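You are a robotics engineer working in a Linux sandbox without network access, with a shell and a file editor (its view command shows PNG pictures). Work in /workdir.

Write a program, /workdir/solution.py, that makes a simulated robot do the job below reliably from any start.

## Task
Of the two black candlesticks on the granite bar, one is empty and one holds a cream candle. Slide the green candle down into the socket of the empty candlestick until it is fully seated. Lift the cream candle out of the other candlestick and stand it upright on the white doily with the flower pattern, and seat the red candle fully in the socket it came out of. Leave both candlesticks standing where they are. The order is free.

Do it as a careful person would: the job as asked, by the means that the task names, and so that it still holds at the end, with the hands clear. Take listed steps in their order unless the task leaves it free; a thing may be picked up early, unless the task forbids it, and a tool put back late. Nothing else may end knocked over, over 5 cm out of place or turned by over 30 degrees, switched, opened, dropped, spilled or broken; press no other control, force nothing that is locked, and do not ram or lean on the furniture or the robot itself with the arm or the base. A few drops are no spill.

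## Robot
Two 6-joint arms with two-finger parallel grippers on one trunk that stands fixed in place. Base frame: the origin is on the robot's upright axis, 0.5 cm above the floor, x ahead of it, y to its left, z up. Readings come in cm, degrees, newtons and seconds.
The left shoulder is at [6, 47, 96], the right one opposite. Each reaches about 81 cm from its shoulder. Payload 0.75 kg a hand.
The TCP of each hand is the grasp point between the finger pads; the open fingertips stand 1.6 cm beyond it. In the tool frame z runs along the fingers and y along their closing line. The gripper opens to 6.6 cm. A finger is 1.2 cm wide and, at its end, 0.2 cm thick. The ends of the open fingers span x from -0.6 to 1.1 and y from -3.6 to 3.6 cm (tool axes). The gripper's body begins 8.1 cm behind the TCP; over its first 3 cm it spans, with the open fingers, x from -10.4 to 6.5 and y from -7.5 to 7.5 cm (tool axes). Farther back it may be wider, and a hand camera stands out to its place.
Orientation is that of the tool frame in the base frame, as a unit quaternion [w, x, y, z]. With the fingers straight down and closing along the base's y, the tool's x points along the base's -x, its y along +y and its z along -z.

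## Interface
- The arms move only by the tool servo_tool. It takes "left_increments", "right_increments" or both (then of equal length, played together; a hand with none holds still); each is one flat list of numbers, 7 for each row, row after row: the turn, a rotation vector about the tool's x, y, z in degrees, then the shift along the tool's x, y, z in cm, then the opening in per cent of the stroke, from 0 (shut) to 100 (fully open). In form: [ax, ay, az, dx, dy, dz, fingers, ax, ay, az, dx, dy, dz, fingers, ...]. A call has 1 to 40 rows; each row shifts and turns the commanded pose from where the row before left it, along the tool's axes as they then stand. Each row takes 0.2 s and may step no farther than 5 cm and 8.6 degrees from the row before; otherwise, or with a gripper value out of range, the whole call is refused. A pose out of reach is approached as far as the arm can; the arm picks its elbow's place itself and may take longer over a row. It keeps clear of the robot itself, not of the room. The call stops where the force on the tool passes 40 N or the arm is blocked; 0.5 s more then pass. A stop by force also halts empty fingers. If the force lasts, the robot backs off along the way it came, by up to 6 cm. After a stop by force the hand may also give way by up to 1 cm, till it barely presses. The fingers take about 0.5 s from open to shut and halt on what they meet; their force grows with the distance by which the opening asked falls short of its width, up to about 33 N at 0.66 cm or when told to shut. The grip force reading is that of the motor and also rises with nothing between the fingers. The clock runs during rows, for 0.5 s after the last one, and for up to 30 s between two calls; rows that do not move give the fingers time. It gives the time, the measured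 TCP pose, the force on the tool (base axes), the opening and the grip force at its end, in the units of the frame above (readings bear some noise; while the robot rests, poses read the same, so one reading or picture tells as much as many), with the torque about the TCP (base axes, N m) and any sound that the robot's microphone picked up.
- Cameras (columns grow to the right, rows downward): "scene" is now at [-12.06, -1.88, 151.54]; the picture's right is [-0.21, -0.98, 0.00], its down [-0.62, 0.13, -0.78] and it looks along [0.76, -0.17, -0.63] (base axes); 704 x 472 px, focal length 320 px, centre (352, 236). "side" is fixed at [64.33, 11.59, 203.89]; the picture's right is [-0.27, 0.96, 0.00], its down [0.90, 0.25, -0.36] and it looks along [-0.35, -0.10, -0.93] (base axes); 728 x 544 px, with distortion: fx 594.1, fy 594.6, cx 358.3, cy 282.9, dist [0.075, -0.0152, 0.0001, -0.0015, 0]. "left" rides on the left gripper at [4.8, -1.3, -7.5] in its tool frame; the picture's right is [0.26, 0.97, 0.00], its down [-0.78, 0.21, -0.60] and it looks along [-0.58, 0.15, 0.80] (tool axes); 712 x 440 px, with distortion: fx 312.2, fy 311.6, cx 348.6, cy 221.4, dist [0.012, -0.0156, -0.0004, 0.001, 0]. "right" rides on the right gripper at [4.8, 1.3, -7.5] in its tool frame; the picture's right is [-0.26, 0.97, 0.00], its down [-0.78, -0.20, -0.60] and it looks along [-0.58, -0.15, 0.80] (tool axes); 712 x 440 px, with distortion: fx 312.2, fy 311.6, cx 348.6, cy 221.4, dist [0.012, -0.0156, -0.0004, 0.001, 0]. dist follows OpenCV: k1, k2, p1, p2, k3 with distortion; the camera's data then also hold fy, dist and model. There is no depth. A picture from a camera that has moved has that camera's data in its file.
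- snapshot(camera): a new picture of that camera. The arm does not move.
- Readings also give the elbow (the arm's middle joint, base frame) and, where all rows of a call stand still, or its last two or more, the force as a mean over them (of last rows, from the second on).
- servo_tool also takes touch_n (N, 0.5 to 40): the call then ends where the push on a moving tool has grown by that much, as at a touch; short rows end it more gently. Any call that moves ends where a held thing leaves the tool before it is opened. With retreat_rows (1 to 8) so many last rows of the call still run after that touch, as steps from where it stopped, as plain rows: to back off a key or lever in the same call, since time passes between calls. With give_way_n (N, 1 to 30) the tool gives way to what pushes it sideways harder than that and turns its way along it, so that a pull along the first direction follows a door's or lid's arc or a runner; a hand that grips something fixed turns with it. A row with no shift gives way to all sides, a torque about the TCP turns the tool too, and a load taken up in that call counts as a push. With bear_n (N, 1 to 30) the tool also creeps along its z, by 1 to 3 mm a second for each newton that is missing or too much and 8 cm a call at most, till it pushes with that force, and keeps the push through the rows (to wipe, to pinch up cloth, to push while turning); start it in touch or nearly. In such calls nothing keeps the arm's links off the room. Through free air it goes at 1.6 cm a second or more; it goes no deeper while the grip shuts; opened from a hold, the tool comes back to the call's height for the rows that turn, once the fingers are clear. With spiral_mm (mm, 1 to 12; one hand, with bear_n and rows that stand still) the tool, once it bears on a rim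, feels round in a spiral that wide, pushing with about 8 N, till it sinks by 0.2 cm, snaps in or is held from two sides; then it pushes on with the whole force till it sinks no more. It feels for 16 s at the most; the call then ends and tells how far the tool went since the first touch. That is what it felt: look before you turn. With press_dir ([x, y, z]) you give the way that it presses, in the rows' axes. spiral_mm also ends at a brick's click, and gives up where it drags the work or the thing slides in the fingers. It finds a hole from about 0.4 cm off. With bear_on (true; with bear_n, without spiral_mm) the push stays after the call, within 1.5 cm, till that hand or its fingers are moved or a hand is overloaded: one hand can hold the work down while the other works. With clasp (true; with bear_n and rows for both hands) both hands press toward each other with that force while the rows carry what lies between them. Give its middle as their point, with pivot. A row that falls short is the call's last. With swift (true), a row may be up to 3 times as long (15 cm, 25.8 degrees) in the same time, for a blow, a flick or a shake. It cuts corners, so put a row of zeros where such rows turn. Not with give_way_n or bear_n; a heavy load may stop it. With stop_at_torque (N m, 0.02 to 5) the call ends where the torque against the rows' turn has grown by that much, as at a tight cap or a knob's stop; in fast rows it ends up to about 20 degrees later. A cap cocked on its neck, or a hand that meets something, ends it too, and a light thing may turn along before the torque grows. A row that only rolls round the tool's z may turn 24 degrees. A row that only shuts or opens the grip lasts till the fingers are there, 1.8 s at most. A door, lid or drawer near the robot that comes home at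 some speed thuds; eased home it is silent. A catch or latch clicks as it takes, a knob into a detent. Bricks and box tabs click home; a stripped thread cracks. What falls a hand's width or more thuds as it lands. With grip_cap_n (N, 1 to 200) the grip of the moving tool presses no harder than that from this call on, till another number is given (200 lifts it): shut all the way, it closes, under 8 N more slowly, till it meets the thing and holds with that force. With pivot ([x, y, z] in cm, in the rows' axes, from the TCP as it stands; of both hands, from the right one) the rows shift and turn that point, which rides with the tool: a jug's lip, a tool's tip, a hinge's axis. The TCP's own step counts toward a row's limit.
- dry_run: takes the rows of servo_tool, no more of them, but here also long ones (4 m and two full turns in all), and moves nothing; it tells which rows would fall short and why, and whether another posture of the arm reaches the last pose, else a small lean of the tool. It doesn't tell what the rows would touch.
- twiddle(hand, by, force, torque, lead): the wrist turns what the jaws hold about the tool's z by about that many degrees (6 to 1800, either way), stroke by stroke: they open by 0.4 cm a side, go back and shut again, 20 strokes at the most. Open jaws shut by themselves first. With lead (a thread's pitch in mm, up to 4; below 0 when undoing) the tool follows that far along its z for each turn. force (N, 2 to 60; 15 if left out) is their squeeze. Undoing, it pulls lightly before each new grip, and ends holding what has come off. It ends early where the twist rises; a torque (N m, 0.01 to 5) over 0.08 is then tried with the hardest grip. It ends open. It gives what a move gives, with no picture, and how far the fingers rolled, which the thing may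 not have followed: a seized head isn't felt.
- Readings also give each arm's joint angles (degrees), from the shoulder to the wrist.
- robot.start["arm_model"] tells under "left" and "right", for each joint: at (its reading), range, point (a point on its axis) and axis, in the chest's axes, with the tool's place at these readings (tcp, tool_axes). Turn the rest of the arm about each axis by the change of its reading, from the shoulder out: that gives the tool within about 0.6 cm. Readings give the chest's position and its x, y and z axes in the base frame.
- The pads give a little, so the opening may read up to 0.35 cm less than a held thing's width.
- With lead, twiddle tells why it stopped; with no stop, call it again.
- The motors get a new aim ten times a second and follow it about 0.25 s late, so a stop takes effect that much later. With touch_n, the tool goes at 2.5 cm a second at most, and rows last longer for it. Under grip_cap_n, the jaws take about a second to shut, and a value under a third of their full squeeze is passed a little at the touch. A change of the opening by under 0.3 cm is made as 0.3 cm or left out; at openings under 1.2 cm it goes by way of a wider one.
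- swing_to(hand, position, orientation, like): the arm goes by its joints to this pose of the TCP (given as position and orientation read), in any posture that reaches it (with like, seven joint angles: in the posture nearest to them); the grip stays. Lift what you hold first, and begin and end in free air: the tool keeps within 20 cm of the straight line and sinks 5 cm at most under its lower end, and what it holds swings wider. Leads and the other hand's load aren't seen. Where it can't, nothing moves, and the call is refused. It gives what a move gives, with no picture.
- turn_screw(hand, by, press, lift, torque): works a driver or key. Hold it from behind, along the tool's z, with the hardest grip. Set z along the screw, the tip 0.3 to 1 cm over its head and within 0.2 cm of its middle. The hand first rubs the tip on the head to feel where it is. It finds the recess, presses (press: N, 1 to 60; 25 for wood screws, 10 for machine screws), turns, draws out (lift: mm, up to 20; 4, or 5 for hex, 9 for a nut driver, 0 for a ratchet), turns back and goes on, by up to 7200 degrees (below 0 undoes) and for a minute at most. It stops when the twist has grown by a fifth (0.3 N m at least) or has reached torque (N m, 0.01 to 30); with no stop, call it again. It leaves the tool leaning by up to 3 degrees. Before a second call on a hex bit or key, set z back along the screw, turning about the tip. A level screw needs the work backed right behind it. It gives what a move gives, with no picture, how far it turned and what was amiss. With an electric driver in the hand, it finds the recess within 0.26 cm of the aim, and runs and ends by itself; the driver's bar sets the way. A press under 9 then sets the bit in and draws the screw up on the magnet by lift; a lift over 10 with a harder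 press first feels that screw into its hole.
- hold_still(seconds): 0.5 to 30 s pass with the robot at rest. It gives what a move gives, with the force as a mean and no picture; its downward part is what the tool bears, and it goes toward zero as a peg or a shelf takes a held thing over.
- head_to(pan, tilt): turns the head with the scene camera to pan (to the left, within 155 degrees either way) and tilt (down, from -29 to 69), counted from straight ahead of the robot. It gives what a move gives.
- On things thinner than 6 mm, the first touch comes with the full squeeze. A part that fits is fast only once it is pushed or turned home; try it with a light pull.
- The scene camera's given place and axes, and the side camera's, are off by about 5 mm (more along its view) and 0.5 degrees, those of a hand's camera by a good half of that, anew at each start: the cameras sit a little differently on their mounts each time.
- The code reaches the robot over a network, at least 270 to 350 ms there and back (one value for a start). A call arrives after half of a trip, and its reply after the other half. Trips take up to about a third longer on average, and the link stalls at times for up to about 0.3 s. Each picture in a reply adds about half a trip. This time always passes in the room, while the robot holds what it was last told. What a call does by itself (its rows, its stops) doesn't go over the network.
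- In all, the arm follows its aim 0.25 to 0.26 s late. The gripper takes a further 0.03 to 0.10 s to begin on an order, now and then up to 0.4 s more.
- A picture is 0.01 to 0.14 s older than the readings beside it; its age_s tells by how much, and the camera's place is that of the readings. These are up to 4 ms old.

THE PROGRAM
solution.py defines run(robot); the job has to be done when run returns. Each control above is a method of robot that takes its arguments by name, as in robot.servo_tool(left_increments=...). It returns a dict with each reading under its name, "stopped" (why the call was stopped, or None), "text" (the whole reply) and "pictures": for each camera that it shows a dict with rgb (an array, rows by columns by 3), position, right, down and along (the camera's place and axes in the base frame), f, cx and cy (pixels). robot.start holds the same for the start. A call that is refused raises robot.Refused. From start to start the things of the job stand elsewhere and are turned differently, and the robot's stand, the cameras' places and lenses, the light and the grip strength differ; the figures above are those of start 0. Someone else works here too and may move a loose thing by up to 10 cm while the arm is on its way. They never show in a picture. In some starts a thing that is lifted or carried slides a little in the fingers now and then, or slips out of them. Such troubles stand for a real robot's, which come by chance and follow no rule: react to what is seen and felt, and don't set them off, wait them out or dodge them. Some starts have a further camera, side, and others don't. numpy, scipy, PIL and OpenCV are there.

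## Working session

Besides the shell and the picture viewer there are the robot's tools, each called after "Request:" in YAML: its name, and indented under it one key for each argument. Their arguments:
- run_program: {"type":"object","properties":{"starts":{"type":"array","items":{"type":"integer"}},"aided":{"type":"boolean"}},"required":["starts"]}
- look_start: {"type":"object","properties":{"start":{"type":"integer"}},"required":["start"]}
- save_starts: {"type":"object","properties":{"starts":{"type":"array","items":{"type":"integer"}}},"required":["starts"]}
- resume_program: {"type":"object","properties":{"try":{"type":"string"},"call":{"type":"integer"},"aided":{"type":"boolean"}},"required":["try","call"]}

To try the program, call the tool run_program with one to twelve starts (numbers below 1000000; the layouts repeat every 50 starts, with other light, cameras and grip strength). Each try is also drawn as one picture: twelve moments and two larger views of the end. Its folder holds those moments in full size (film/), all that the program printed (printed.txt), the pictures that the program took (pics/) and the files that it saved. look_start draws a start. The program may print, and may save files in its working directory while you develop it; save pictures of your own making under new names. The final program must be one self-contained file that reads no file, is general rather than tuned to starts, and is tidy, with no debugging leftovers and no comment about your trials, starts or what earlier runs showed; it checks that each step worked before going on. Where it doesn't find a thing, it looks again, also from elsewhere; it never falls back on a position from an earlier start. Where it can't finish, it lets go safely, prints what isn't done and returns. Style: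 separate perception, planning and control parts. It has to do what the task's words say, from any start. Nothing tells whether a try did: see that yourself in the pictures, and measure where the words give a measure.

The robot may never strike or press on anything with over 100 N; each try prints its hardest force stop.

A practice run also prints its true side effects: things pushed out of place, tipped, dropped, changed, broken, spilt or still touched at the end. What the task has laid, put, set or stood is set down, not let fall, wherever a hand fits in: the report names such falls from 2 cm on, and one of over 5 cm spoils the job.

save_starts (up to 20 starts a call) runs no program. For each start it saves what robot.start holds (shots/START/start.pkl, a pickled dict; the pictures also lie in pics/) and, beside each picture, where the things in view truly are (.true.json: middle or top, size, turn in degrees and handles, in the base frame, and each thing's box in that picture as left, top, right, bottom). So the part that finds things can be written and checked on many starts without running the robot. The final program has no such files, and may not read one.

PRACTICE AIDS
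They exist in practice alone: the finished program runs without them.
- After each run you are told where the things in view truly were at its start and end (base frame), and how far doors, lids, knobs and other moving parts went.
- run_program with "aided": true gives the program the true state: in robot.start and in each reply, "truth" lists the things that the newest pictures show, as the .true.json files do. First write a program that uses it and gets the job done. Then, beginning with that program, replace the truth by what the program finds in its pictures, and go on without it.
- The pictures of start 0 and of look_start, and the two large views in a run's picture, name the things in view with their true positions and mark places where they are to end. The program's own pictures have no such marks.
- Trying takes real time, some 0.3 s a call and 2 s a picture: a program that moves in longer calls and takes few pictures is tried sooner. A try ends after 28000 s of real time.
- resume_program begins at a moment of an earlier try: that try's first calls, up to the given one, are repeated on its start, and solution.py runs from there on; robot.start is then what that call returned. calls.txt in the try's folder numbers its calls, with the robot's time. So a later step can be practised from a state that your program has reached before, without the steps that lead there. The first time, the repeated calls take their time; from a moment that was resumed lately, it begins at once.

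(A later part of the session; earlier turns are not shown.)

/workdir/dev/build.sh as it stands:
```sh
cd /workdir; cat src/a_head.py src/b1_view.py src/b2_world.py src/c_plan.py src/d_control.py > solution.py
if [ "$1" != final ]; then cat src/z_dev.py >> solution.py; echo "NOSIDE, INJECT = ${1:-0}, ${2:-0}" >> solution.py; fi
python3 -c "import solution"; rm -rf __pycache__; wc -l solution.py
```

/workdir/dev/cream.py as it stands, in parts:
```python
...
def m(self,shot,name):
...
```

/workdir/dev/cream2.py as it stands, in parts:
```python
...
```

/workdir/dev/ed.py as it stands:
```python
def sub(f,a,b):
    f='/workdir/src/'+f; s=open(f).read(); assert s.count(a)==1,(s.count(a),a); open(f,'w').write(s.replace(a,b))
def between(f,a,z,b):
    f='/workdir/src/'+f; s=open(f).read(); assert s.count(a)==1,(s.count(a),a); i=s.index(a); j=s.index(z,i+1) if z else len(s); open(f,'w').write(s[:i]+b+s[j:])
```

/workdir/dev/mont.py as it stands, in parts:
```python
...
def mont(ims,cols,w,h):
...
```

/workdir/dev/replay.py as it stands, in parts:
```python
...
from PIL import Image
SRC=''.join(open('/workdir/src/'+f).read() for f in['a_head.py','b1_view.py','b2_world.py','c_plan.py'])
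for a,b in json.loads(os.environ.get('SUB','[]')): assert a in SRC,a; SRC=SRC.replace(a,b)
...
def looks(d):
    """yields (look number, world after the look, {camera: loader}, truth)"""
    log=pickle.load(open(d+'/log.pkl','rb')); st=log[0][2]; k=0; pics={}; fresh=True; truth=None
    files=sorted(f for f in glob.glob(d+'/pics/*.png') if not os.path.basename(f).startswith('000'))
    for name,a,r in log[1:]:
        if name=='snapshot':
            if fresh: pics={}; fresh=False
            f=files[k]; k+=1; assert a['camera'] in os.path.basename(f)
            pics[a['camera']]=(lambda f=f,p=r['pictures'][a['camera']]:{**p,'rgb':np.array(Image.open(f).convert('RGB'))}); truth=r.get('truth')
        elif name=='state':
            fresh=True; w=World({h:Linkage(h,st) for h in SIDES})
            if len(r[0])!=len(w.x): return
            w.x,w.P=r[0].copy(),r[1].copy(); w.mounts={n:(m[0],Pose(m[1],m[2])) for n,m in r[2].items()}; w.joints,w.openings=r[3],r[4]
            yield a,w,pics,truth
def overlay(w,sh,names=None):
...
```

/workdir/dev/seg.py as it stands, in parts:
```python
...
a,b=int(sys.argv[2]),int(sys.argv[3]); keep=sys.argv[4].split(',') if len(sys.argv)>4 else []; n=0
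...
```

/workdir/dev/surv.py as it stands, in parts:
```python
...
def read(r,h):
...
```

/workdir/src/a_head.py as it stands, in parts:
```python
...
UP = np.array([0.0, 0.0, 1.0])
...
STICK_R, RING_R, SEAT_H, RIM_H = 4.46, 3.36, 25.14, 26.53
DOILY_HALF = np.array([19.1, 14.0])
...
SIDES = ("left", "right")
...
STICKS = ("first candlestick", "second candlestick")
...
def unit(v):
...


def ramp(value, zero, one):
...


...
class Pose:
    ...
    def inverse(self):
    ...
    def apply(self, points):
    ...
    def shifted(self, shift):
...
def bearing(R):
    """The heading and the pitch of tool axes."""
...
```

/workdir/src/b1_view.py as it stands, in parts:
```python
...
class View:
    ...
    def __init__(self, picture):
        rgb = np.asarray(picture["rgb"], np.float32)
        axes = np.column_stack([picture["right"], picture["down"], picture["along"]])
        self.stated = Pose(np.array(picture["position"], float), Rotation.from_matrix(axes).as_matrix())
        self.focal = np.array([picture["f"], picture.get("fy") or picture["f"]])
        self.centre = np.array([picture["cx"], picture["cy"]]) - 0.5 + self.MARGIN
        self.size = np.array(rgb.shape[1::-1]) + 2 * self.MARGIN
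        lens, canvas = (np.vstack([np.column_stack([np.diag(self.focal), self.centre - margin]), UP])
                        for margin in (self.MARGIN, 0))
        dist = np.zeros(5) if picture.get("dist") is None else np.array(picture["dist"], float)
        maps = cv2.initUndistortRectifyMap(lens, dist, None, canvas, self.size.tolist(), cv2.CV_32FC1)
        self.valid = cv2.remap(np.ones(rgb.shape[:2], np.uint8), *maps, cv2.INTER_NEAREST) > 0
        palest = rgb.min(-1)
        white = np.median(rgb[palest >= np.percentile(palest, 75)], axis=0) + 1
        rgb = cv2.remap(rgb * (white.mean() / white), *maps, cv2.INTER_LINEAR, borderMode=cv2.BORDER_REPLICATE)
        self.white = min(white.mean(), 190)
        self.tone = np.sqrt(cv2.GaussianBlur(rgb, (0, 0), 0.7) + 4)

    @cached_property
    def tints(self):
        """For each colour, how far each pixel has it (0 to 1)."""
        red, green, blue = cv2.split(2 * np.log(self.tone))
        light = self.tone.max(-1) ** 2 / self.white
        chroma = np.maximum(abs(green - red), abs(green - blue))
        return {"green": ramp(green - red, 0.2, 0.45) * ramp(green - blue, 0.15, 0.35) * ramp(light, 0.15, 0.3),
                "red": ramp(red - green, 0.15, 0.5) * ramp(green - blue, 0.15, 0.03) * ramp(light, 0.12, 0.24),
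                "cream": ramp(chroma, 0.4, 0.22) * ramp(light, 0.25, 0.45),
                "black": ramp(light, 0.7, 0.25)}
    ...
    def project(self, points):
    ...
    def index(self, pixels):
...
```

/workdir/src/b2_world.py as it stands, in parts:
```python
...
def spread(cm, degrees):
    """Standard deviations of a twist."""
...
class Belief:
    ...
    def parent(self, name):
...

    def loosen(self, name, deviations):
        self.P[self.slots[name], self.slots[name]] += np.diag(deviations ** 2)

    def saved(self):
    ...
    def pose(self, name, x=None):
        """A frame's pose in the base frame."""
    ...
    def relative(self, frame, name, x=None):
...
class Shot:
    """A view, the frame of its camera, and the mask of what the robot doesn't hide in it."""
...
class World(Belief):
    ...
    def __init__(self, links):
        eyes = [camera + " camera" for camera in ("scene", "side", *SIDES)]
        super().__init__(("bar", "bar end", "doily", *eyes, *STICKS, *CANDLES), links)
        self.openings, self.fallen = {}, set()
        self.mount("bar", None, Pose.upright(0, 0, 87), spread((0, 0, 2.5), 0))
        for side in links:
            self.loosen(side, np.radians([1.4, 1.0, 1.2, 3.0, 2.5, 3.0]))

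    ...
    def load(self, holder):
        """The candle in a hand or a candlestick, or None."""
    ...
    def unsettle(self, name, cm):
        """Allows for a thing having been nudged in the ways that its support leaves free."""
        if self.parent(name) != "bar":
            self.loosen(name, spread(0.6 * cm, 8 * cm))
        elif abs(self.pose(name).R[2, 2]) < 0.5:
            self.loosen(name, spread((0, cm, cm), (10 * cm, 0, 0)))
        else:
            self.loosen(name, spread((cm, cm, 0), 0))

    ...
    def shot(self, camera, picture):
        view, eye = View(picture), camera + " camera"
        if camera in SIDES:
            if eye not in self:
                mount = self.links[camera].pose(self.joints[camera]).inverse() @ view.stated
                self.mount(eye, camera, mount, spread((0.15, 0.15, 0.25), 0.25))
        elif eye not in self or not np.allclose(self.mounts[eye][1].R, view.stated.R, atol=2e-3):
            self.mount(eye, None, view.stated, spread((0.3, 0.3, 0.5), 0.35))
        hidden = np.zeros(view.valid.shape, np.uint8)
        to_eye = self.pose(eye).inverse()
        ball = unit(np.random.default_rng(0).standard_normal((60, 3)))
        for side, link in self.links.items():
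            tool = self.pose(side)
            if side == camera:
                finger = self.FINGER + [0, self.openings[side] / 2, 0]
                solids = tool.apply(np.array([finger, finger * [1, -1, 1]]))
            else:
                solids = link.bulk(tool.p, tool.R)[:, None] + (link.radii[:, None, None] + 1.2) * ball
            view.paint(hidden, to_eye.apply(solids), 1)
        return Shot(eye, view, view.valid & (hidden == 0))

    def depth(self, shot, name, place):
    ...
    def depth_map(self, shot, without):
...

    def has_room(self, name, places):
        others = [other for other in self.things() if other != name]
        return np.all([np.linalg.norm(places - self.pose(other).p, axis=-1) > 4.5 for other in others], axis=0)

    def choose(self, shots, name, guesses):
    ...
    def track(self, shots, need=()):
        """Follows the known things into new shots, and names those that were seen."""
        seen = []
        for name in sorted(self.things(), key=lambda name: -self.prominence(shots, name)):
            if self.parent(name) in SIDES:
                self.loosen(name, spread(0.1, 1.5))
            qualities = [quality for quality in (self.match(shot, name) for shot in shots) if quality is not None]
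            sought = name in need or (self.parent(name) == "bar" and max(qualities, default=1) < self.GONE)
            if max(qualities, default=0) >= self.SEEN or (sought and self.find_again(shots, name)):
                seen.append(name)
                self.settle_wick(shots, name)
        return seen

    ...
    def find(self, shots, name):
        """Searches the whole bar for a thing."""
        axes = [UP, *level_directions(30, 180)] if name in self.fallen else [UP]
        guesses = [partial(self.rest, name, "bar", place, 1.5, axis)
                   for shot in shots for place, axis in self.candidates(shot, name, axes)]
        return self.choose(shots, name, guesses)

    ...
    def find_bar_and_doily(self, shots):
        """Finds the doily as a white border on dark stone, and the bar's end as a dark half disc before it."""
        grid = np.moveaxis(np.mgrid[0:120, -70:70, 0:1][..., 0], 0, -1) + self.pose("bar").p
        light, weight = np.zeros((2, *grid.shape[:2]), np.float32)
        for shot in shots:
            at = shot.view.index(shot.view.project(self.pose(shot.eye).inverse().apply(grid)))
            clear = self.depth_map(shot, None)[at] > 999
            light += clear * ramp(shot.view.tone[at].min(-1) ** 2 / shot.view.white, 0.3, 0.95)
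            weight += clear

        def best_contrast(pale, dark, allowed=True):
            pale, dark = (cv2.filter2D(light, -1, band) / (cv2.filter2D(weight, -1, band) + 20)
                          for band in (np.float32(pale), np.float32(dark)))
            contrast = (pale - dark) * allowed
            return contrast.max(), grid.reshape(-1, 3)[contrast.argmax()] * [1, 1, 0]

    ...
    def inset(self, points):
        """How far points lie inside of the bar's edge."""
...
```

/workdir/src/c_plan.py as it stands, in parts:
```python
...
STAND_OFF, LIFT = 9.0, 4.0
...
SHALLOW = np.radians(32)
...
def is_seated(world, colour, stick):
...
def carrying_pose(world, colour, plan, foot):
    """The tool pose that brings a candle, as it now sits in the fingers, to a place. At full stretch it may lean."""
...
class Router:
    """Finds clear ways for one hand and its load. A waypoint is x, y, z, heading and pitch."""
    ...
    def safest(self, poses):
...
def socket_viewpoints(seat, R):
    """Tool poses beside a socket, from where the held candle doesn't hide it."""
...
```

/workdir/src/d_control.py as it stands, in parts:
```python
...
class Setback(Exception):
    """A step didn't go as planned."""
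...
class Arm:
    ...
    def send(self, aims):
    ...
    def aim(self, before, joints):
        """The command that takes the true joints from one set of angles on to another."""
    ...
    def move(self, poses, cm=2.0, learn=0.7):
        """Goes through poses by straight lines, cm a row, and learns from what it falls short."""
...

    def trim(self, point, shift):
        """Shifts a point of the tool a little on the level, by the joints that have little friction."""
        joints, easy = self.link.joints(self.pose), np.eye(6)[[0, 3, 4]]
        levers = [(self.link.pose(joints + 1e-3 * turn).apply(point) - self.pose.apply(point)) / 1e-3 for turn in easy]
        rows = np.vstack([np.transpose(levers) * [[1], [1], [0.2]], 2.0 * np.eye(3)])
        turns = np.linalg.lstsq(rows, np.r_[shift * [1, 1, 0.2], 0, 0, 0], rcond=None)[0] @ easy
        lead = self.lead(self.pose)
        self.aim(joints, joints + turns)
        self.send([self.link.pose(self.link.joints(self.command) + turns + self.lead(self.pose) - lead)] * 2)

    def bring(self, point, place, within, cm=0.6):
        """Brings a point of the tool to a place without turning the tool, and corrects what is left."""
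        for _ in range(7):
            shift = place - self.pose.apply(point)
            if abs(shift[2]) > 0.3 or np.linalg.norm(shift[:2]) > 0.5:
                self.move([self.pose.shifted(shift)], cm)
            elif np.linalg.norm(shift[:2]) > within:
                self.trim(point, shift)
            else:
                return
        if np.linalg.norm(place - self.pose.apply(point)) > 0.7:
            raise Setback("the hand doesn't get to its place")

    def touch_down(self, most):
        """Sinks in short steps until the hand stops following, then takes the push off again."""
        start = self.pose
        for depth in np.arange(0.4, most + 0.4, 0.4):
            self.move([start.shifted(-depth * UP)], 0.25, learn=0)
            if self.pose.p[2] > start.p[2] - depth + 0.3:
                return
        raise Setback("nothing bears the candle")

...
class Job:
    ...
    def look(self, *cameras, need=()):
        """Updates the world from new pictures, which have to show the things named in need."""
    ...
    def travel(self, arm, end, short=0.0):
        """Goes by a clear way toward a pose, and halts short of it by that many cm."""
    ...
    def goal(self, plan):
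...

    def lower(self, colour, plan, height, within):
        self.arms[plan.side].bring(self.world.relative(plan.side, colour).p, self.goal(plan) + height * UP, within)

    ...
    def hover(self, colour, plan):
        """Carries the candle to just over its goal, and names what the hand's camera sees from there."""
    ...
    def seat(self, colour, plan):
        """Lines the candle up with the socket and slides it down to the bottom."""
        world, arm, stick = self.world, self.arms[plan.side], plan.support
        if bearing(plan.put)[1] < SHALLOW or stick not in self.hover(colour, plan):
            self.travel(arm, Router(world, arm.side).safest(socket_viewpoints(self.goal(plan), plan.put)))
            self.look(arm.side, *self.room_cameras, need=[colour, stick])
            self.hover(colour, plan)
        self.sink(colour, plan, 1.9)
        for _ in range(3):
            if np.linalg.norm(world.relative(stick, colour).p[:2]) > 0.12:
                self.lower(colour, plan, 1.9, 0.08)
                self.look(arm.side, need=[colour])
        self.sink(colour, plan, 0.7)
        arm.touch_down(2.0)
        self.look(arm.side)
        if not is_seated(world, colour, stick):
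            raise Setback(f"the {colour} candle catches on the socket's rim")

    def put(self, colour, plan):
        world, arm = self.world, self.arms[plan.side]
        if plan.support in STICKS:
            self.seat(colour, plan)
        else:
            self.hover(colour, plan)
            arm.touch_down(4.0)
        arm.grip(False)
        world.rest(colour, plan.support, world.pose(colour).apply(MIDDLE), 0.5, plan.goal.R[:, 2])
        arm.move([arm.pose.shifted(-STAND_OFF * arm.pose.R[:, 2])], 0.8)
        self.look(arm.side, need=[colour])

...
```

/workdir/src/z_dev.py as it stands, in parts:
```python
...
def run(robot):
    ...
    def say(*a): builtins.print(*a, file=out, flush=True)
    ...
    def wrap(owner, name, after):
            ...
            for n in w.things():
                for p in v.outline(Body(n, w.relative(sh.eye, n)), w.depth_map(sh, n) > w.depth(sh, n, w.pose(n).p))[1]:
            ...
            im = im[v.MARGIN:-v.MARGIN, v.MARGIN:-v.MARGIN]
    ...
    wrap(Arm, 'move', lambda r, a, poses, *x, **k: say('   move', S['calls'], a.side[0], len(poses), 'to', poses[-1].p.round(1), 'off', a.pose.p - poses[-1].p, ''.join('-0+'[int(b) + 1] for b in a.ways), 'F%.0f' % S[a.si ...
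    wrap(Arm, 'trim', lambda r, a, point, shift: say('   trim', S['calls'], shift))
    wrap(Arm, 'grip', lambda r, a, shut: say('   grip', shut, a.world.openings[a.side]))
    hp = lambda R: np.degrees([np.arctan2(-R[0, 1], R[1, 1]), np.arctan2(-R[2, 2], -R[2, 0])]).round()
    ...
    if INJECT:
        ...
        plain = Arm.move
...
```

```bash
cd /workdir/dev && python3 - <<'E'
from ed import *
between('b1_view.py','''        palest = rgb.min(-1)''','''    @cached_property
    def edges''','''        rgb = cv2.remap(rgb, *maps, cv2.INTER_LINEAR, borderMode=cv2.BORDER_REPLICATE)
        self.tone = np.sqrt(cv2.GaussianBlur(rgb, (0, 0), 0.7) + 4)
        tones = self.tone[self.valid][::7]
        self.pale = np.median(tones[tones.min(-1) >= np.percentile(tones.min(-1), 75)], axis=0)
        self.light = self.tone ** 2 / min(self.pale.mean() ** 2, 190)
        self.true_white = None

    @cached_property
    def tints(self):
        """For each colour, how far each pixel has it (0 to 1). Telling cream from grey takes a true white."""
        white = self.pale if self.true_white is None else self.true_white
        red, green, blue = cv2.split(2 * np.log(self.tone / white))
        light = self.light.max(-1)
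        cream = ramp(np.maximum(abs(green - red), abs(green - blue)), 0.4, 0.22)
        if self.true_white is not None:
            warm = ramp(red - green, 0.005, 0.03) * ramp(green - blue, 0.0, 0.02) * ramp(green - blue, 0.16, 0.11)
            cream *= 0.3 + 0.7 * warm
        return {"green": ramp(green - red, 0.2, 0.45) * ramp(green - blue, 0.15, 0.35) * ramp(light, 0.15, 0.3),
                "red": ramp(red - green, 0.15, 0.5) * ramp(green - blue, 0.15, 0.03) * ramp(light, 0.12, 0.24),
                "cream": cream * ramp(light, 0.25, 0.45),
                "black": ramp(light, 0.7, 0.25)}

''')
sub('b2_world.py','ramp(shot.view.tone[at].min(-1) ** 2 / shot.view.white, 0.3, 0.95)','ramp(shot.view.light[at].min(-1), 0.3, 0.95)')
sub('b2_world.py','self.openings, self.fallen = {}, set()','self.openings, self.whites, self.fallen = {}, {}, set()')
sub('b2_world.py','''        return Shot(eye, view, view.valid & (hidden == 0))
''','''        shot = Shot(eye, view, view.valid & (hidden == 0))
        if "doily" in self:
            view.true_white = self.doily_white(shot)
        return shot

    def doily_white(self, shot):
        """The tone of the doily's white border, as a shot's camera has shown it so far; None if it hasn't."""
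        grid = np.mgrid[-20:21, -15:16, 0:1].reshape(3, -1).T
        border = grid[abs((DOILY_HALF - abs(grid[:, :2])).min(-1) - 3) < 1.5]
        at = shot.view.index(shot.view.project(self.relative(shot.eye, "doily").apply(border)))
        tones = shot.view.tone[at][(self.depth_map(shot, None)[at] > 999) & (shot.view.light[at].min(-1) > 0.6)]
        samples = self.whites.setdefault(shot.eye, [])
        samples += list(unit(tones[tones.max(-1) ** 2 < 250]))
        return np.median(samples, axis=0) if len(samples) > 100 else None
''')
sub('b2_world.py','''        return np.all([np.linalg.norm(places - self.pose(other).p, axis=-1) > 4.5 for other in others], axis=0)
''','''        room = [np.linalg.norm(places - self.pose(other).p, axis=-1) > 4.5 for other in others]
        if "doily" in self:
            room += [self.inset(places) > -3, self.pose("doily").inverse().apply(places)[..., 0] < DOILY_HALF[0]]
        return np.all(room, axis=0)
''')
sub('b2_world.py','''    def has_room(self, name, places):
''','''    def has_room(self, name, places):
        """Whether a thing can be at places: apart from the others, and on the bar up to the doily's far end."""
''')
E
cd .. && sed -i 's/log=pickle.load(open(d+.\/log.pkl.,.rb.)); st=/WH={}; &/; s/w.x,w.P=r\[0\]/w.whites=WH; &/' dev/replay.py && cat > dev/tint.py <<'E'
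exec(open('/workdir/dev/replay.py').read()); sys.path.insert(0,'dev'); from mont import mont
ims=[]
for d,ns in (('runs/013_start11',(2,7,8,9,20)),('runs/013_start15',(5,6,51))):
    for n,w,pics,truth in looks(d):
        for cam,pic in pics.items():
            if n in ns or n<2:
                sh=w.shot(cam,pic())
                if n<2: continue
                im=overlay(w,sh,[]); t=sh.view.tints['cream'][80:-80,80:-80]; t=t[::-1,::-1] if cam!='scene' else t; k=ramp(t,.3,1)[...,None]*.8
                ims.append(np.uint8(im*(1-k)+k*np.array([255,0,255])))
cv2.imwrite('dev/m.png',mont(ims[:12],3,480,300))
E
python3 dev/tint.py; bash dev/two.sh dev/cream.py; python3 dev/cream2.py
```

```text
true wrist 77
[[0.   0.09 0.43 0.51 0.59 0.67 0.69]
 [0.   0.11 0.47 0.55 0.61 0.68 0.71]
 [0.   0.11 0.49 0.58 0.64 0.69 0.71]]
true scene 46
[[0.01 0.31 0.43 0.45 0.48 0.54 0.55]
 [0.01 0.34 0.47 0.49 0.52 0.56 0.58]
 [0.01 0.35 0.48 0.49 0.53 0.57 0.6 ]]
absent wrist 96
[[-0.    0.    0.01  0.01  0.02  0.03  0.06]
 [ 0.    0.    0.01  0.02  0.02  0.05  0.07]
 [ 0.    0.01  0.01  0.02  0.02  0.06  0.11]]
absent scene 66
[[0.   0.   0.01 0.02 0.03 0.06 0.15]
 [0.   0.01 0.01 0.02 0.03 0.08 0.17]
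 [0.   0.01 0.01 0.02 0.03 0.09 0.18]]
012_start0 23 left   0.48/0.37  0.49/0.37  0.50/0.37 [-18.  -8.] inset 10
012_start0 23 scene   0.27/0.22  0.30/0.23  0.32/0.25 [-35.  27.] inset -2
012_start17 8 right   0.56/0.49  0.62/0.47  0.66/0.50 [15. 16.] inset 5
012_start17 11 right   0.00/0.41  0.00/0.44  0.00/0.44 [-18. -14.] inset 5
012_start17 14 scene   0.44/0.32  0.47/0.37  0.48/0.37 [4. 2.] inset 18
012_start17 23 scene   0.42/0.27  0.46/0.30  0.48/0.32 [3. 2.] inset 19
012_start17 29 scene   0.43/0.28  0.47/0.30  0.49/0.32 [3. 1.] inset 20
013_start11 8 right   0.28/0.40  0.48/0.42  0.51/0.42 [-1. 14.] inset 8
013_start11 11 left   0.68/0.49  0.69/0.51  0.70/0.51 [ 8. -2.] inset 15
013_start11 14 left   0.12/0.22  0.13/0.27  0.13/0.30 [ 9. -3.] inset 15
013_start11 26 right   0.47/0.27  0.52/0.29  0.55/0.31 [14. 15.] inset 7
013_start11 29 left   0.00/0.34  0.00/0.36  0.00/0.37 [-16. -13.] inset 6
013_start11 29 right   0.60/0.16  0.64/0.32  0.66/0.35 [ 6. -1.] inset 20
013_start17 8 right   0.53/0.42  0.60/0.43  0.64/0.44 [14. 16.] inset 5
013_start17 14 scene   0.43/0.16  0.46/0.18  0.47/0.21 [3. 1.] inset 18
013_start17 20 scene   0.44/0.32  0.48/0.34  0.50/0.36 [3. 2.] inset 19
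013_start17 23 right   0.00/0.30  0.00/0.31  0.15/0.32 [-10.  20.] inset 0
012_start15 11 right   0.00/0.31  0.00/0.32  0.00/0.32 [-2. 15.] inset -0
012_start15 14 right   0.00/0.37  0.00/0.37  0.00/0.39 [-8. 28.] inset 14
012_start29 14 left   0.38/0.00  0.45/0.00  0.48/0.00 [0. 0.] inset 0
013_start15 17 right   0.00/0.54  0.00/0.55  0.00/0.54 [-45.  20.] inset -2
013_start15 20 scene   0.46/0.00  0.48/0.00  0.49/0.00 [-28.  29.] inset -2
013_start15 29 right   0.00/0.37  0.00/0.38  0.00/0.38 [ 6. 10.] inset 13
013_start15 29 scene   0.42/0.00  0.44/0.00  0.45/0.00 [-28.  29.] inset -2
013_start27 20 right   0.39/0.00  0.46/0.00  0.49/0.00 [0. 0.] inset 0
013_start27 20 scene   0.27/0.23  0.30/0.26  0.31/0.24 [2. 4.] inset 21
013_start27 26 right   0.00/0.29  0.00/0.30  0.00/0.30 [-22.  17.] inset 8
```

View /workdir/dev/m.png

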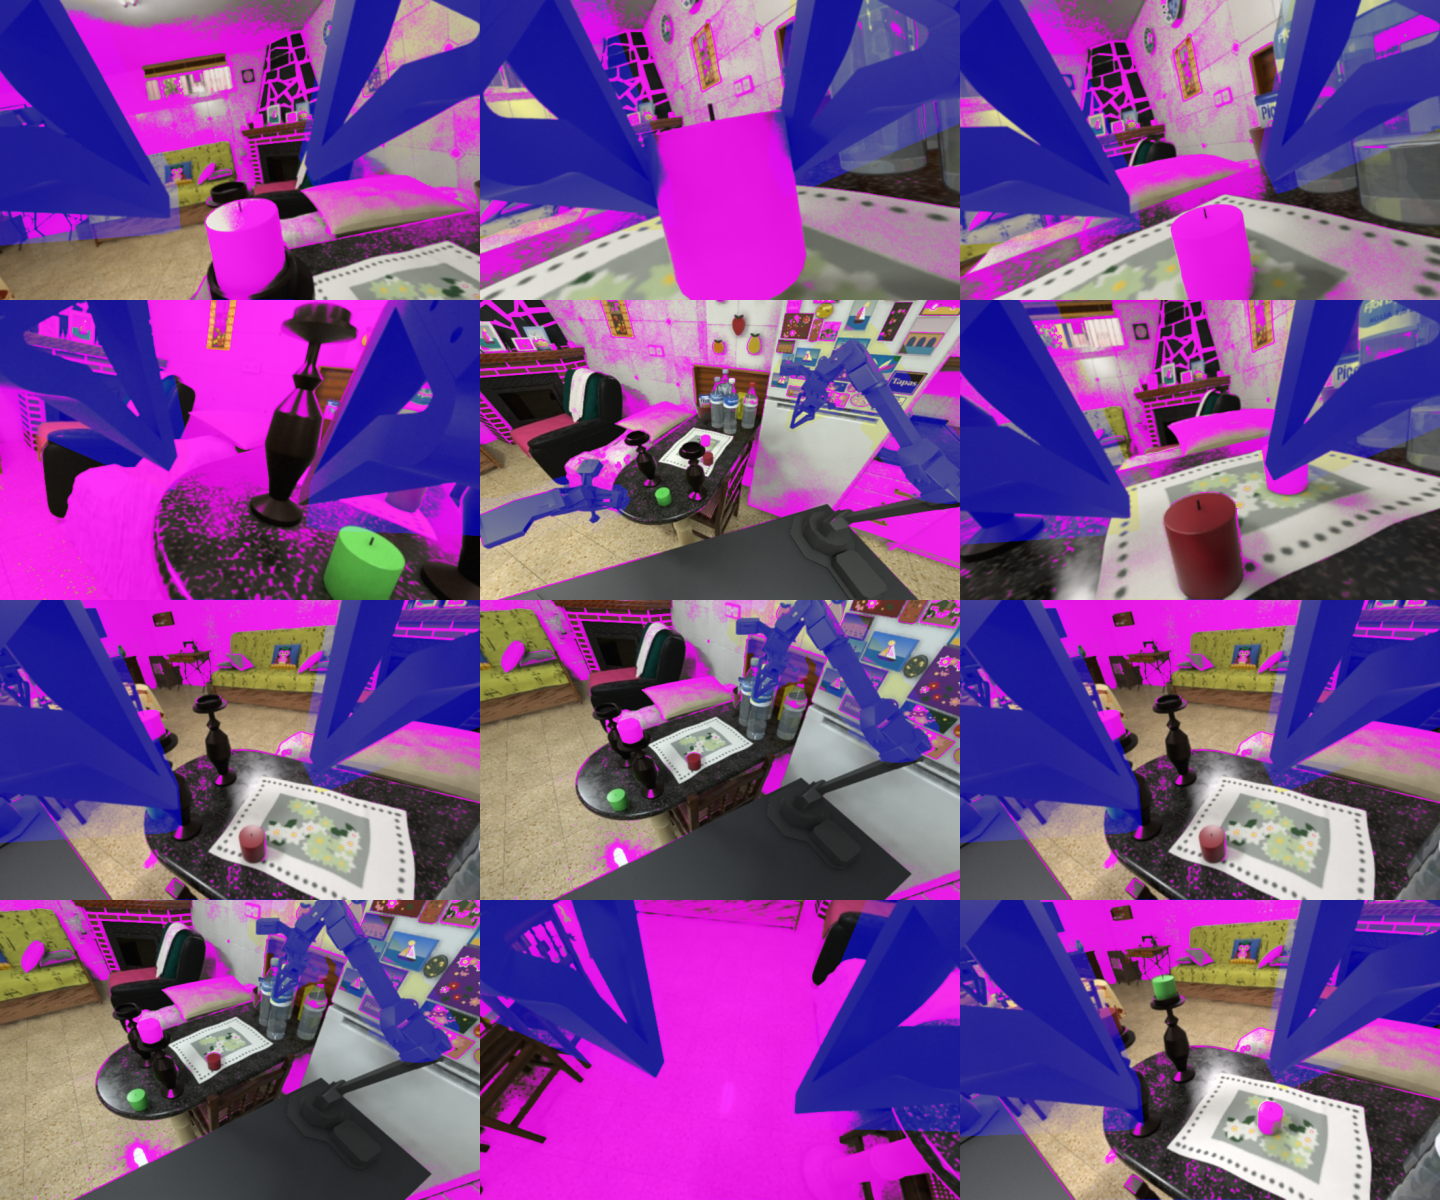

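```bash
cd /workdir/dev && python3 - <<'E'
from ed import *
sub('b2_world.py','''        """Searches the whole bar for a thing."""
''','''        """Searches the whole bar for a thing. Cream stands out only from above, and against a true white."""
        if name == "cream":
            shots = [shot for shot in shots
                     if shot.view.true_white is not None and self.relative("bar", shot.eye).p[2] > RIM_H]
''')
sub('b2_world.py','''    def loosen(self, name, deviations):
        self.P[self.slots[name], self.slots[name]] += np.diag(deviations ** 2)
''','''    def loosen(self, name, deviations, axes=np.eye(3)):
        root = np.kron(np.eye(2), axes) * deviations
        self.P[self.slots[name], self.slots[name]] += root @ root.T
''')
sub('b2_world.py','''        if self.parent(name) != "bar":
            self.loosen(name, spread(0.6 * cm, 8 * cm))
''','''        if self.parent(name) in SIDES:
            self.loosen(name, cm * spread((0.6, 0.1, 0.6), (1, 6, 1)), self.relative(name, self.parent(name)).R)
        elif self.parent(name) in STICKS:
            self.loosen(name, cm * spread(0.6, 8))
''')
between('d_control.py','''    def trim(self''','''    def bring(self''','''    def nudge(self, turns, rows=1):
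        """Turns the joints on from their present command, so that its errors carry over unchanged."""
        joints, lead = self.link.joints(self.pose), self.lead(self.pose)
        self.aim(joints, joints + turns)
        command = self.link.joints(self.command) + self.lead(self.pose) - lead
        self.send([self.link.pose(command + turns * min(k / rows, 1)) for k in range(1, rows + 2)])

    def trim(self, point, shift):
        """Shifts a point of the tool a little on the level, by the joints that have little friction."""
        joints, easy = self.link.joints(self.pose), np.eye(6)[[0, 3, 4]]
        levers = [(self.link.pose(joints + 1e-3 * turn).apply(point) - self.pose.apply(point)) / 1e-3 for turn in easy]
        rows = np.vstack([np.transpose(levers) * [[1], [1], [0.2]], 2.0 * np.eye(3)])
        self.nudge(np.linalg.lstsq(rows, np.r_[shift * [1, 1, 0.2], 0, 0, 0], rcond=None)[0] @ easy)

    def sink(self, cm):
        self.nudge(self.link.joints(self.pose.shifted(-cm * UP)) - self.link.joints(self.pose), 1 + int(cm / 0.25))

''')
between('d_control.py','''        start = self.pose
        for depth in np.arange(0.4''','''        raise Setback("nothing bears''','''        start = self.pose.p[2]
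        for depth in np.arange(0.4, most + 0.4, 0.4):
            eased = self.command
            self.sink(0.4)
            if self.pose.p[2] > start - depth + 0.3:
                self.send([eased])
                return
''')
between('d_control.py','''    def lower(self''','''    def put(self''','''    def offset(self, colour, plan):
        return self.world.pose(colour).p - self.goal(plan)

    def poise(self, colour, plan):
        """Sets the candle straight, just over its goal, and names what the hand's camera sees from there."""
        arm = self.arms[plan.side]
        arm.move([carrying_pose(self.world, colour, plan, self.goal(plan) + 3.0 * UP)], 0.5)
        arm.sink(max(self.offset(colour, plan)[2] - 2.3, 0.3))
        return self.look(arm.side, need=[colour])

    def carry(self, colour, plan):
        arm = self.arms[plan.side]
        self.travel(arm, carrying_pose(self.world, colour, plan, self.goal(plan) + LIFT * UP))
        self.look(arm.side, "scene", need=[colour])
        return self.poise(colour, plan)

    def line_up(self, colour, plan):
        """Centres the candle over the socket while it sinks to just above the rim. Tells whether it is there."""
        arm = self.arms[plan.side]
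        for _ in range(10):
            offset = self.offset(colour, plan)
            if np.linalg.norm(offset[:2]) > 0.7 or offset[2] < RIM_H - SEAT_H:
                break
            if np.linalg.norm(offset[:2]) > 0.11:
                arm.trim(self.world.relative(arm.side, colour).p, -offset * [1, 1, 0])
            elif offset[2] > 2.1:
                arm.sink(offset[2] - 1.8)
            else:
                self.look(arm.side, need=[colour])
                if np.linalg.norm(self.offset(colour, plan)[:2]) < 0.16:
                    break
        return np.linalg.norm(self.offset(colour, plan)[:2]) < 0.25

    def seat(self, colour, plan):
        """Lines the candle up with the socket and slides it down to the bottom."""
        world, arm, stick = self.world, self.arms[plan.side], plan.support
        if bearing(plan.put)[1] < SHALLOW or stick not in self.carry(colour, plan):
            self.travel(arm, Router(world, arm.side).safest(socket_viewpoints(self.goal(plan), plan.put)))
            self.look(arm.side, *self.room_cameras, need=[colour, stick])
            self.carry(colour, plan)
        for _ in range(3):
            if self.line_up(colour, plan):
                arm.sink(max(self.offset(colour, plan)[2] - 0.7, 0.1))
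                arm.touch_down(2.0)
                self.look(arm.side)
                if is_seated(world, colour, stick):
                    return
            self.poise(colour, plan)
        raise Setback(f"the {colour} candle catches on the socket's rim")

''')
sub('d_control.py','''            self.hover(colour, plan)
            arm.touch_down(4.0)
''','''            self.carry(colour, plan)
            arm.sink(max(self.offset(colour, plan)[2] - 0.9, 0.1))
            arm.touch_down(2.8)
''')
sub('z_dev.py','''    wrap(Arm, 'grip',''','''    def off(a): return [a.world.relative(s, n).p - SEAT_H * UP for n in [a.world.load(a.side)] for s in STICKS if n and s in a.world and np.linalg.norm(a.world.relative(s, n).p[:2]) < 3] or a.pose.p
    wrap(Arm, 'sink', lambda r, a, cm: say('   sink', S['calls'], '%.2f' % cm, off(a), ''.join('-0+'[int(b) + 1] for b in a.ways), 'F%.0f' % S[a.side]))
    wrap(Job, 'poise', lambda *a: say('   poised'))
    wrap(Arm, 'grip',''')
sub('z_dev.py',"S['calls'], shift))","S['calls'], shift, off(a)))")
E
cd .. && sed -i 's/|   trim)/|   trim|   sink)/' dev/seg.py && bash dev/build.sh 1
```

```text
1486 solution.py
```

Request:
run_program:
  starts: [15,11,12,13,14,16]
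  aided: true

```text
start 15: the program ran to its end; ended at 326 s after 167 calls; force stops 0; side effects: none; picture: runs/014_start15/film.png
truly, at the start (base frame, cm): votive candle middle [36.9, 4.1, 89.5], turned -51.0 degrees; candlestick socket top [56.9, -2.9, 111.9], turned -111.0 degrees; votive candle middle [37.5, -6.8, 114.7], turned -174.0 degrees; lace doily middle [53.1, -33.4, 86.8], its own corners [[35.8, -16.1, 86.8], [41.8, -53.8, 86.9], [69.5, -50.3, 86.8], [63.5, -12.6, 86.8]], 100% lying open; votive candle middle [41.3, -24.8, 89.6], turned -85.0 degrees; candlestick socket top [37.5, -6.8, 111.9], turned -174.0 degrees; village magnet middle [23.6, -65.3, 122.3], turned -175.0 degrees; souvenir magnet middle [14.5, -66.1, 117.5], turned -175.0 degrees; water bottle middle [46.8, -58.4, 103.9], turned -125.0 degrees; village magnet middle [22.2, -65.3, 131.5], turned -175.0 degrees; lid middle [39.9, -71.1, 116.1], turned -85.0 degrees; village magnet middle [15.5, -66.0, 127.1], turned -175.0 degrees; village magnet middle [24.3, -65.1, 138.1], turned -175.0 degrees; round magnet middle [7.6, -66.5, 122.0], turned -175.0 degrees; village magnet middle [14.5, -66.1, 134.2], turned -175.0 degrees; water bottle middle [39.9, -71.1, 101.7], turned -85.0 degrees
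truly, at the end (base frame, cm): votive candle middle [56.7, -2.8, 114.7], turned 10.0 degrees; candlestick socket top [56.9, -2.9, 111.9], turned -111.0 degrees; votive candle middle [52.8, -32.7, 89.6], turned 177.0 degrees; lace doily middle [53.1, -33.4, 86.8], its own corners [[35.8, -16.1, 86.8], [41.8, -53.8, 86.9], [69.5, -50.3, 86.8], [63.5, -12.6, 86.8]], 100% lying open; votive candle middle [37.4, -6.8, 114.7], turned -41.0 degrees; candlestick socket top [37.5, -6.8, 111.9], turned -174.0 degrees; village magnet middle [23.6, -65.3, 122.3], turned -175.0 degrees; village magnet middle [22.2, -65.3, 131.5], turned -175.0 degrees; village magnet middle [24.3, -65.1, 138.1], turned -175.0 degrees; village magnet middle [15.5, -66.0, 127.1], turned -175.0 degrees; village magnet middle [14.5, -66.1, 134.2], turned -175.0 degrees; souvenir magnet middle [14.5, -66.1, 117.5], turned -175.0 degrees; flower magnet middle [21.7, -65.4, 145.8], turned -175.0 degrees; round magnet middle [7.6, -66.5, 122.0], turned -175.0 degrees; round magnet middle [7.5, -66.5, 132.6], turned -175.0 degrees; flower magnet middle [13.9, -66.0, 144.5], turned -175.0 degrees
[47] Setback: stopped in row 7 (right hand): the held thing left the tool; the commanded pose is now the measured one
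[61] Setback: the green candle isn't as planned for
[63] Setback: the green candle isn't as planned for
[70] Setback: the green candle isn't as planned for
[72] Setback: the green candle isn't as planned for
[79] Setback: the green candle isn't as planned for
[81] Setback: the green candle isn't as planned for
[88] Setback: the green candle isn't as planned for
[167] Done: the green and red candles are seated and the cream one stands on the doily.
[167] end t=324 cpu=49

start 11: the program ran to its end; ended at 350 s after 167 calls; force stops 0; side effects: none; picture: runs/014_start11/film.png
truly, at the start (base frame, cm): votive candle middle [36.5, 4.8, 90.4], turned -6.0 degrees; candlestick socket top [49.5, 9.4, 112.8], turned -24.0 degrees; votive candle middle [36.1, -8.5, 115.6], turned -36.0 degrees; lace doily middle [69.3, -16.2, 87.7], its own corners [[44.8, -15.1, 87.7], [74.7, -38.8, 87.8], [92.8, -17.6, 87.7], [62.9, 6.1, 87.7]], 100% lying open; votive candle middle [54.8, -17.8, 90.4], turned -43.0 degrees; candlestick socket top [36.1, -8.5, 112.8], turned -36.0 degrees; souvenir magnet middle [62.8, -66.4, 118.4], turned -133.0 degrees; village magnet middle [63.6, -65.6, 128.0], turned -133.0 degrees; round magnet middle [47.7, -82.6, 124.0], turned -133.0 degrees; round magnet middle [58.0, -71.4, 133.5], turned -133.0 degrees; flower magnet middle [52.7, -77.4, 132.5], turned -133.0 degrees; village magnet middle [69.0, -59.7, 123.1], turned -133.0 degrees; round magnet middle [44.1, -86.5, 119.0], turned -133.0 degrees; candlestick middle [36.1, -8.5, 100.9], turned -36.0 degrees; village magnet middle [62.9, -66.3, 135.1], turned -133.0 degrees; round magnet middle [43.5, -87.1, 124.9], turned -133.0 degrees
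truly, at the end (base frame, cm): votive candle middle [49.5, 9.5, 115.6], turned -18.0 degrees; candlestick socket top [49.5, 9.4, 112.8], turned -24.0 degrees; votive candle middle [68.4, -18.0, 90.4], turned -109.0 degrees; lace doily middle [69.3, -16.2, 87.7], its own corners [[44.8, -15.1, 87.7], [74.6, -38.8, 87.8], [92.8, -17.7, 87.7], [63.0, 6.1, 87.7]], 100% lying open; votive candle middle [35.9, -8.5, 115.6], turned -1.0 degrees; candlestick socket top [36.1, -8.5, 112.8], turned -36.0 degrees; candlestick middle [36.1, -8.5, 100.9], turned -36.0 degrees; candlestick middle [49.5, 9.4, 100.9], turned -24.0 degrees
[16] Setback: cream: not seen where it should be
[17] Setback: stopped in row 25 (right hand): the held thing left the tool; the commanded pose is now the measured one
[21] Setback: no safe way to handle the cream candle
[21] Setback: no safe way to handle the cream candle
[21] Setback: no safe way to handle the cream candle
[21] Setback: no safe way to handle the cream candle
[21] Setback: no safe way to handle the cream candle
[21] Setback: no safe way to handle the cream candle
[107] Setback: stopped in row 6 (right hand): the held thing left the tool; the commanded pose is now the measured one
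[122] Setback: the cream candle isn't as planned for
[125] Setback: the cream candle isn't as planned for
[132] Setback: the cream candle isn't as planned for
[135] Setback: the cream candle isn't as planned for
[167] Done: the green and red candles are seated and the cream one stands on the doily.
[167] end t=348 cpu=51

start 12: the program ran to its end; ended at 193 s after 101 calls; force stops 0; side effects: none; picture: runs/014_start12/film.png
truly, at the start (base frame, cm): votive candle middle [38.7, 3.7, 90.6], turned -40.0 degrees; candlestick socket top [46.8, 10.5, 112.9], turned -32.0 degrees; votive candle middle [36.7, -8.3, 115.8], turned 46.0 degrees; lace doily middle [67.0, -17.0, 87.9], its own corners [[42.6, -15.6, 87.9], [72.2, -39.7, 88.0], [90.5, -18.7, 87.9], [60.9, 5.4, 87.9]], 100% lying open; votive candle middle [52.5, -18.4, 90.6], turned -43.0 degrees; candlestick socket top [36.7, -8.3, 112.9], turned 46.0 degrees; candlestick middle [36.7, -8.3, 101.1], turned 46.0 degrees; candlestick middle [46.8, 10.5, 101.1], turned -32.0 degrees
truly, at the end (base frame, cm): votive candle middle [46.8, 10.5, 115.8], turned -63.0 degrees; candlestick socket top [46.8, 10.5, 113.0], turned -32.0 degrees; votive candle middle [70.4, -20.9, 90.6], turned 22.0 degrees; lace doily middle [67.0, -17.0, 87.9], its own corners [[42.6, -15.6, 87.9], [72.2, -39.7, 88.0], [90.5, -18.7, 87.9], [60.9, 5.4, 87.9]], 100% lying open; votive candle middle [36.7, -8.4, 115.8], turned -37.0 degrees; candlestick socket top [36.7, -8.3, 113.0], turned 46.0 degrees; candlestick middle [36.7, -8.3, 101.1], turned 46.0 degrees; candlestick middle [46.8, 10.5, 101.1], turned -32.0 degrees
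[101] Done: the green and red candles are seated and the cream one stands on the doily.
[101] end t=192 cpu=25

start 13: the program ran to its end; ended at 192 s after 102 calls; force stops 0; side effects: none; picture: runs/014_start13/film.png
truly, at the start (base frame, cm): votive candle middle [30.2, -1.6, 90.2], turned -59.0 degrees; candlestick socket top [40.9, 7.6, 112.6], turned -141.0 degrees; votive candle middle [37.2, -11.2, 115.4], turned -51.0 degrees; lace doily middle [62.0, -22.9, 87.5], its own corners [[37.9, -18.1, 87.5], [63.9, -46.1, 87.6], [85.0, -27.9, 87.5], [59.1, 0.1, 87.5]], 100% lying open; votive candle middle [47.4, -22.2, 90.3], turned -51.0 degrees; candlestick socket top [37.2, -11.2, 112.6], turned -51.0 degrees; souvenir magnet middle [47.9, -71.5, 118.3], turned -141.0 degrees; village magnet middle [55.0, -65.8, 123.0], turned -141.0 degrees; village magnet middle [48.7, -70.8, 127.8], turned -141.0 degrees; flower magnet middle [36.3, -80.8, 117.5], turned -141.0 degrees; flower magnet middle [36.5, -80.6, 123.4], turned -141.0 degrees; village magnet middle [53.9, -66.5, 132.2], turned -141.0 degrees; round magnet middle [42.4, -75.7, 133.4], turned -141.0 degrees; village magnet middle [48.0, -71.4, 134.9], turned -141.0 degrees; flower magnet middle [36.3, -80.8, 132.3], turned -141.0 degrees; village magnet middle [55.5, -65.2, 138.8], turned -141.0 degrees
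truly, at the end (base frame, cm): votive candle middle [40.8, 7.6, 115.4], turned -71.0 degrees; candlestick socket top [40.9, 7.6, 112.6], turned -141.0 degrees; votive candle middle [62.4, -22.8, 90.3], turned -65.0 degrees; lace doily middle [62.0, -22.9, 87.5], its own corners [[37.9, -18.1, 87.5], [63.9, -46.1, 87.6], [85.0, -27.9, 87.5], [59.1, 0.2, 87.5]], 100% lying open; votive candle middle [37.1, -11.1, 115.4], turned -57.0 degrees; candlestick socket top [37.2, -11.2, 112.6], turned -51.0 degrees; candlestick middle [37.2, -11.2, 100.8], turned -51.0 degrees; village magnet middle [48.7, -70.8, 127.8], turned -141.0 degrees; village magnet middle [55.0, -65.8, 123.0], turned -141.0 degrees; village magnet middle [53.9, -66.5, 132.2], turned -141.0 degrees; souvenir magnet middle [47.9, -71.5, 118.3], turned -141.0 degrees; village magnet middle [48.0, -71.4, 134.9], turned -141.0 degrees; round magnet middle [42.4, -75.6, 122.7], turned -141.0 degrees; village magnet middle [55.5, -65.2, 138.8], turned -141.0 degrees; candlestick middle [40.9, 7.6, 100.8], turned -141.0 degrees; flower magnet middle [36.5, -80.6, 123.4], turned -141.0 degrees
[102] Done: the green and red candles are seated and the cream one stands on the doily.
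[102] end t=190 cpu=25

start 14: the program ran to its end; ended at 196 s after 103 calls; force stops 0; side effects: none; picture: runs/014_start14/film.png
truly, at the start (base frame, cm): votive candle middle [40.7, 10.7, 89.5], turned 44.0 degrees; candlestick socket top [52.9, 11.3, 111.9], turned 139.0 degrees; votive candle middle [41.0, -10.5, 114.7], turned -136.0 degrees; lace doily middle [70.1, -17.0, 86.8], its own corners [[45.6, -17.3, 86.8], [76.8, -39.3, 86.9], [93.6, -17.1, 86.8], [62.4, 4.9, 86.8]], 100% lying open; votive candle middle [55.7, -19.4, 89.5], turned -39.0 degrees; candlestick socket top [41.0, -10.5, 111.9], turned -136.0 degrees; souvenir magnet middle [66.5, -67.5, 117.5], turned -129.0 degrees; candlestick middle [41.0, -10.5, 100.0], turned -136.0 degrees; village magnet middle [72.2, -60.4, 122.2], turned -129.0 degrees
truly, at the end (base frame, cm): votive candle middle [52.9, 11.4, 114.7], turned 26.0 degrees; candlestick socket top [52.9, 11.3, 111.9], turned 139.0 degrees; votive candle middle [72.4, -21.5, 89.5], turned -159.0 degrees; lace doily middle [70.1, -17.0, 86.8], its own corners [[45.6, -17.3, 86.8], [76.8, -39.3, 86.9], [93.6, -17.1, 86.8], [62.4, 4.9, 86.8]], 100% lying open; votive candle middle [40.9, -10.7, 114.7], turned -34.0 degrees; candlestick socket top [41.0, -10.5, 111.9], turned -136.0 degrees; candlestick middle [41.0, -10.5, 100.0], turned -136.0 degrees
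[103] Done: the green and red candles are seated and the cream one stands on the doily.
[103] end t=194 cpu=25

start 16: the program ran to its end; ended at 251 s after 132 calls; force stops 0; side effects: none; picture: runs/014_start16/film.png
truly, at the start (base frame, cm): votive candle middle [37.8, 6.1, 89.5], turned -33.0 degrees; candlestick socket top [52.6, 12.5, 111.9], turned -32.0 degrees; votive candle middle [30.2, 0.7, 114.7], turned -51.0 degrees; lace doily middle [64.8, -17.1, 86.8], its own corners [[40.4, -14.5, 86.8], [68.8, -40.0, 86.9], [88.1, -19.9, 86.8], [59.7, 5.5, 86.8]], 100% lying open; votive candle middle [50.2, -17.8, 89.6], turned -46.0 degrees; candlestick socket top [30.2, 0.7, 111.9], turned -51.0 degrees; souvenir magnet middle [55.3, -66.8, 117.6], turned -136.0 degrees; flower magnet middle [44.6, -77.1, 116.8], turned -136.0 degrees; village magnet middle [56.1, -66.1, 127.1], turned -136.0 degrees; village magnet middle [61.8, -60.5, 122.3], turned -136.0 degrees; village magnet middle [55.3, -66.8, 134.2], turned -136.0 degrees; village magnet middle [60.8, -61.3, 131.5], turned -136.0 degrees; village magnet middle [62.3, -59.8, 138.1], turned -136.0 degrees; freezer door middle [46.7, -79.3, 138.5], turned to 0.0 degrees (shut 0.0, open 110.0); candlestick middle [52.6, 12.5, 100.1], turned -32.0 degrees
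truly, at the end (base frame, cm): votive candle middle [52.6, 12.5, 114.7], turned 28.0 degrees; candlestick socket top [52.6, 12.5, 111.9], turned -32.0 degrees; votive candle middle [64.0, -17.3, 89.6], turned -51.0 degrees; lace doily middle [64.8, -17.1, 86.8], its own corners [[40.4, -14.6, 86.8], [68.8, -40.0, 86.9], [88.1, -19.9, 86.8], [59.7, 5.5, 86.8]], 100% lying open; votive candle middle [30.1, 0.6, 114.7], turned -34.0 degrees; candlestick socket top [30.2, 0.7, 111.9], turned -51.0 degrees; village magnet middle [56.1, -66.1, 127.1], turned -136.0 degrees; village magnet middle [55.3, -66.8, 134.2], turned -136.0 degrees; souvenir magnet middle [55.3, -66.8, 117.6], turned -136.0 degrees; village magnet middle [60.8, -61.3, 131.5], turned -136.0 degrees; village magnet middle [61.8, -60.5, 122.3], turned -136.0 degrees; village magnet middle [62.3, -59.8, 138.1], turned -136.0 degrees; flower magnet middle [44.6, -77.1, 116.8], turned -136.0 degrees
truly, parts that move: freezer door turns from 0 (shut) to 110 (open) degrees: 0 at the start, 0 to 0 on the way, 0 at the end
[49] Setback: stopped in row 5 (left hand): the held thing left the tool; the commanded pose is now the measured one
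[63] Setback: the green candle isn't as planned for
[65] Setback: the green candle isn't as planned for
[132] Done: the green and red candles are seated and the cream one stands on the doily.
[132] end t=249 cpu=36
```

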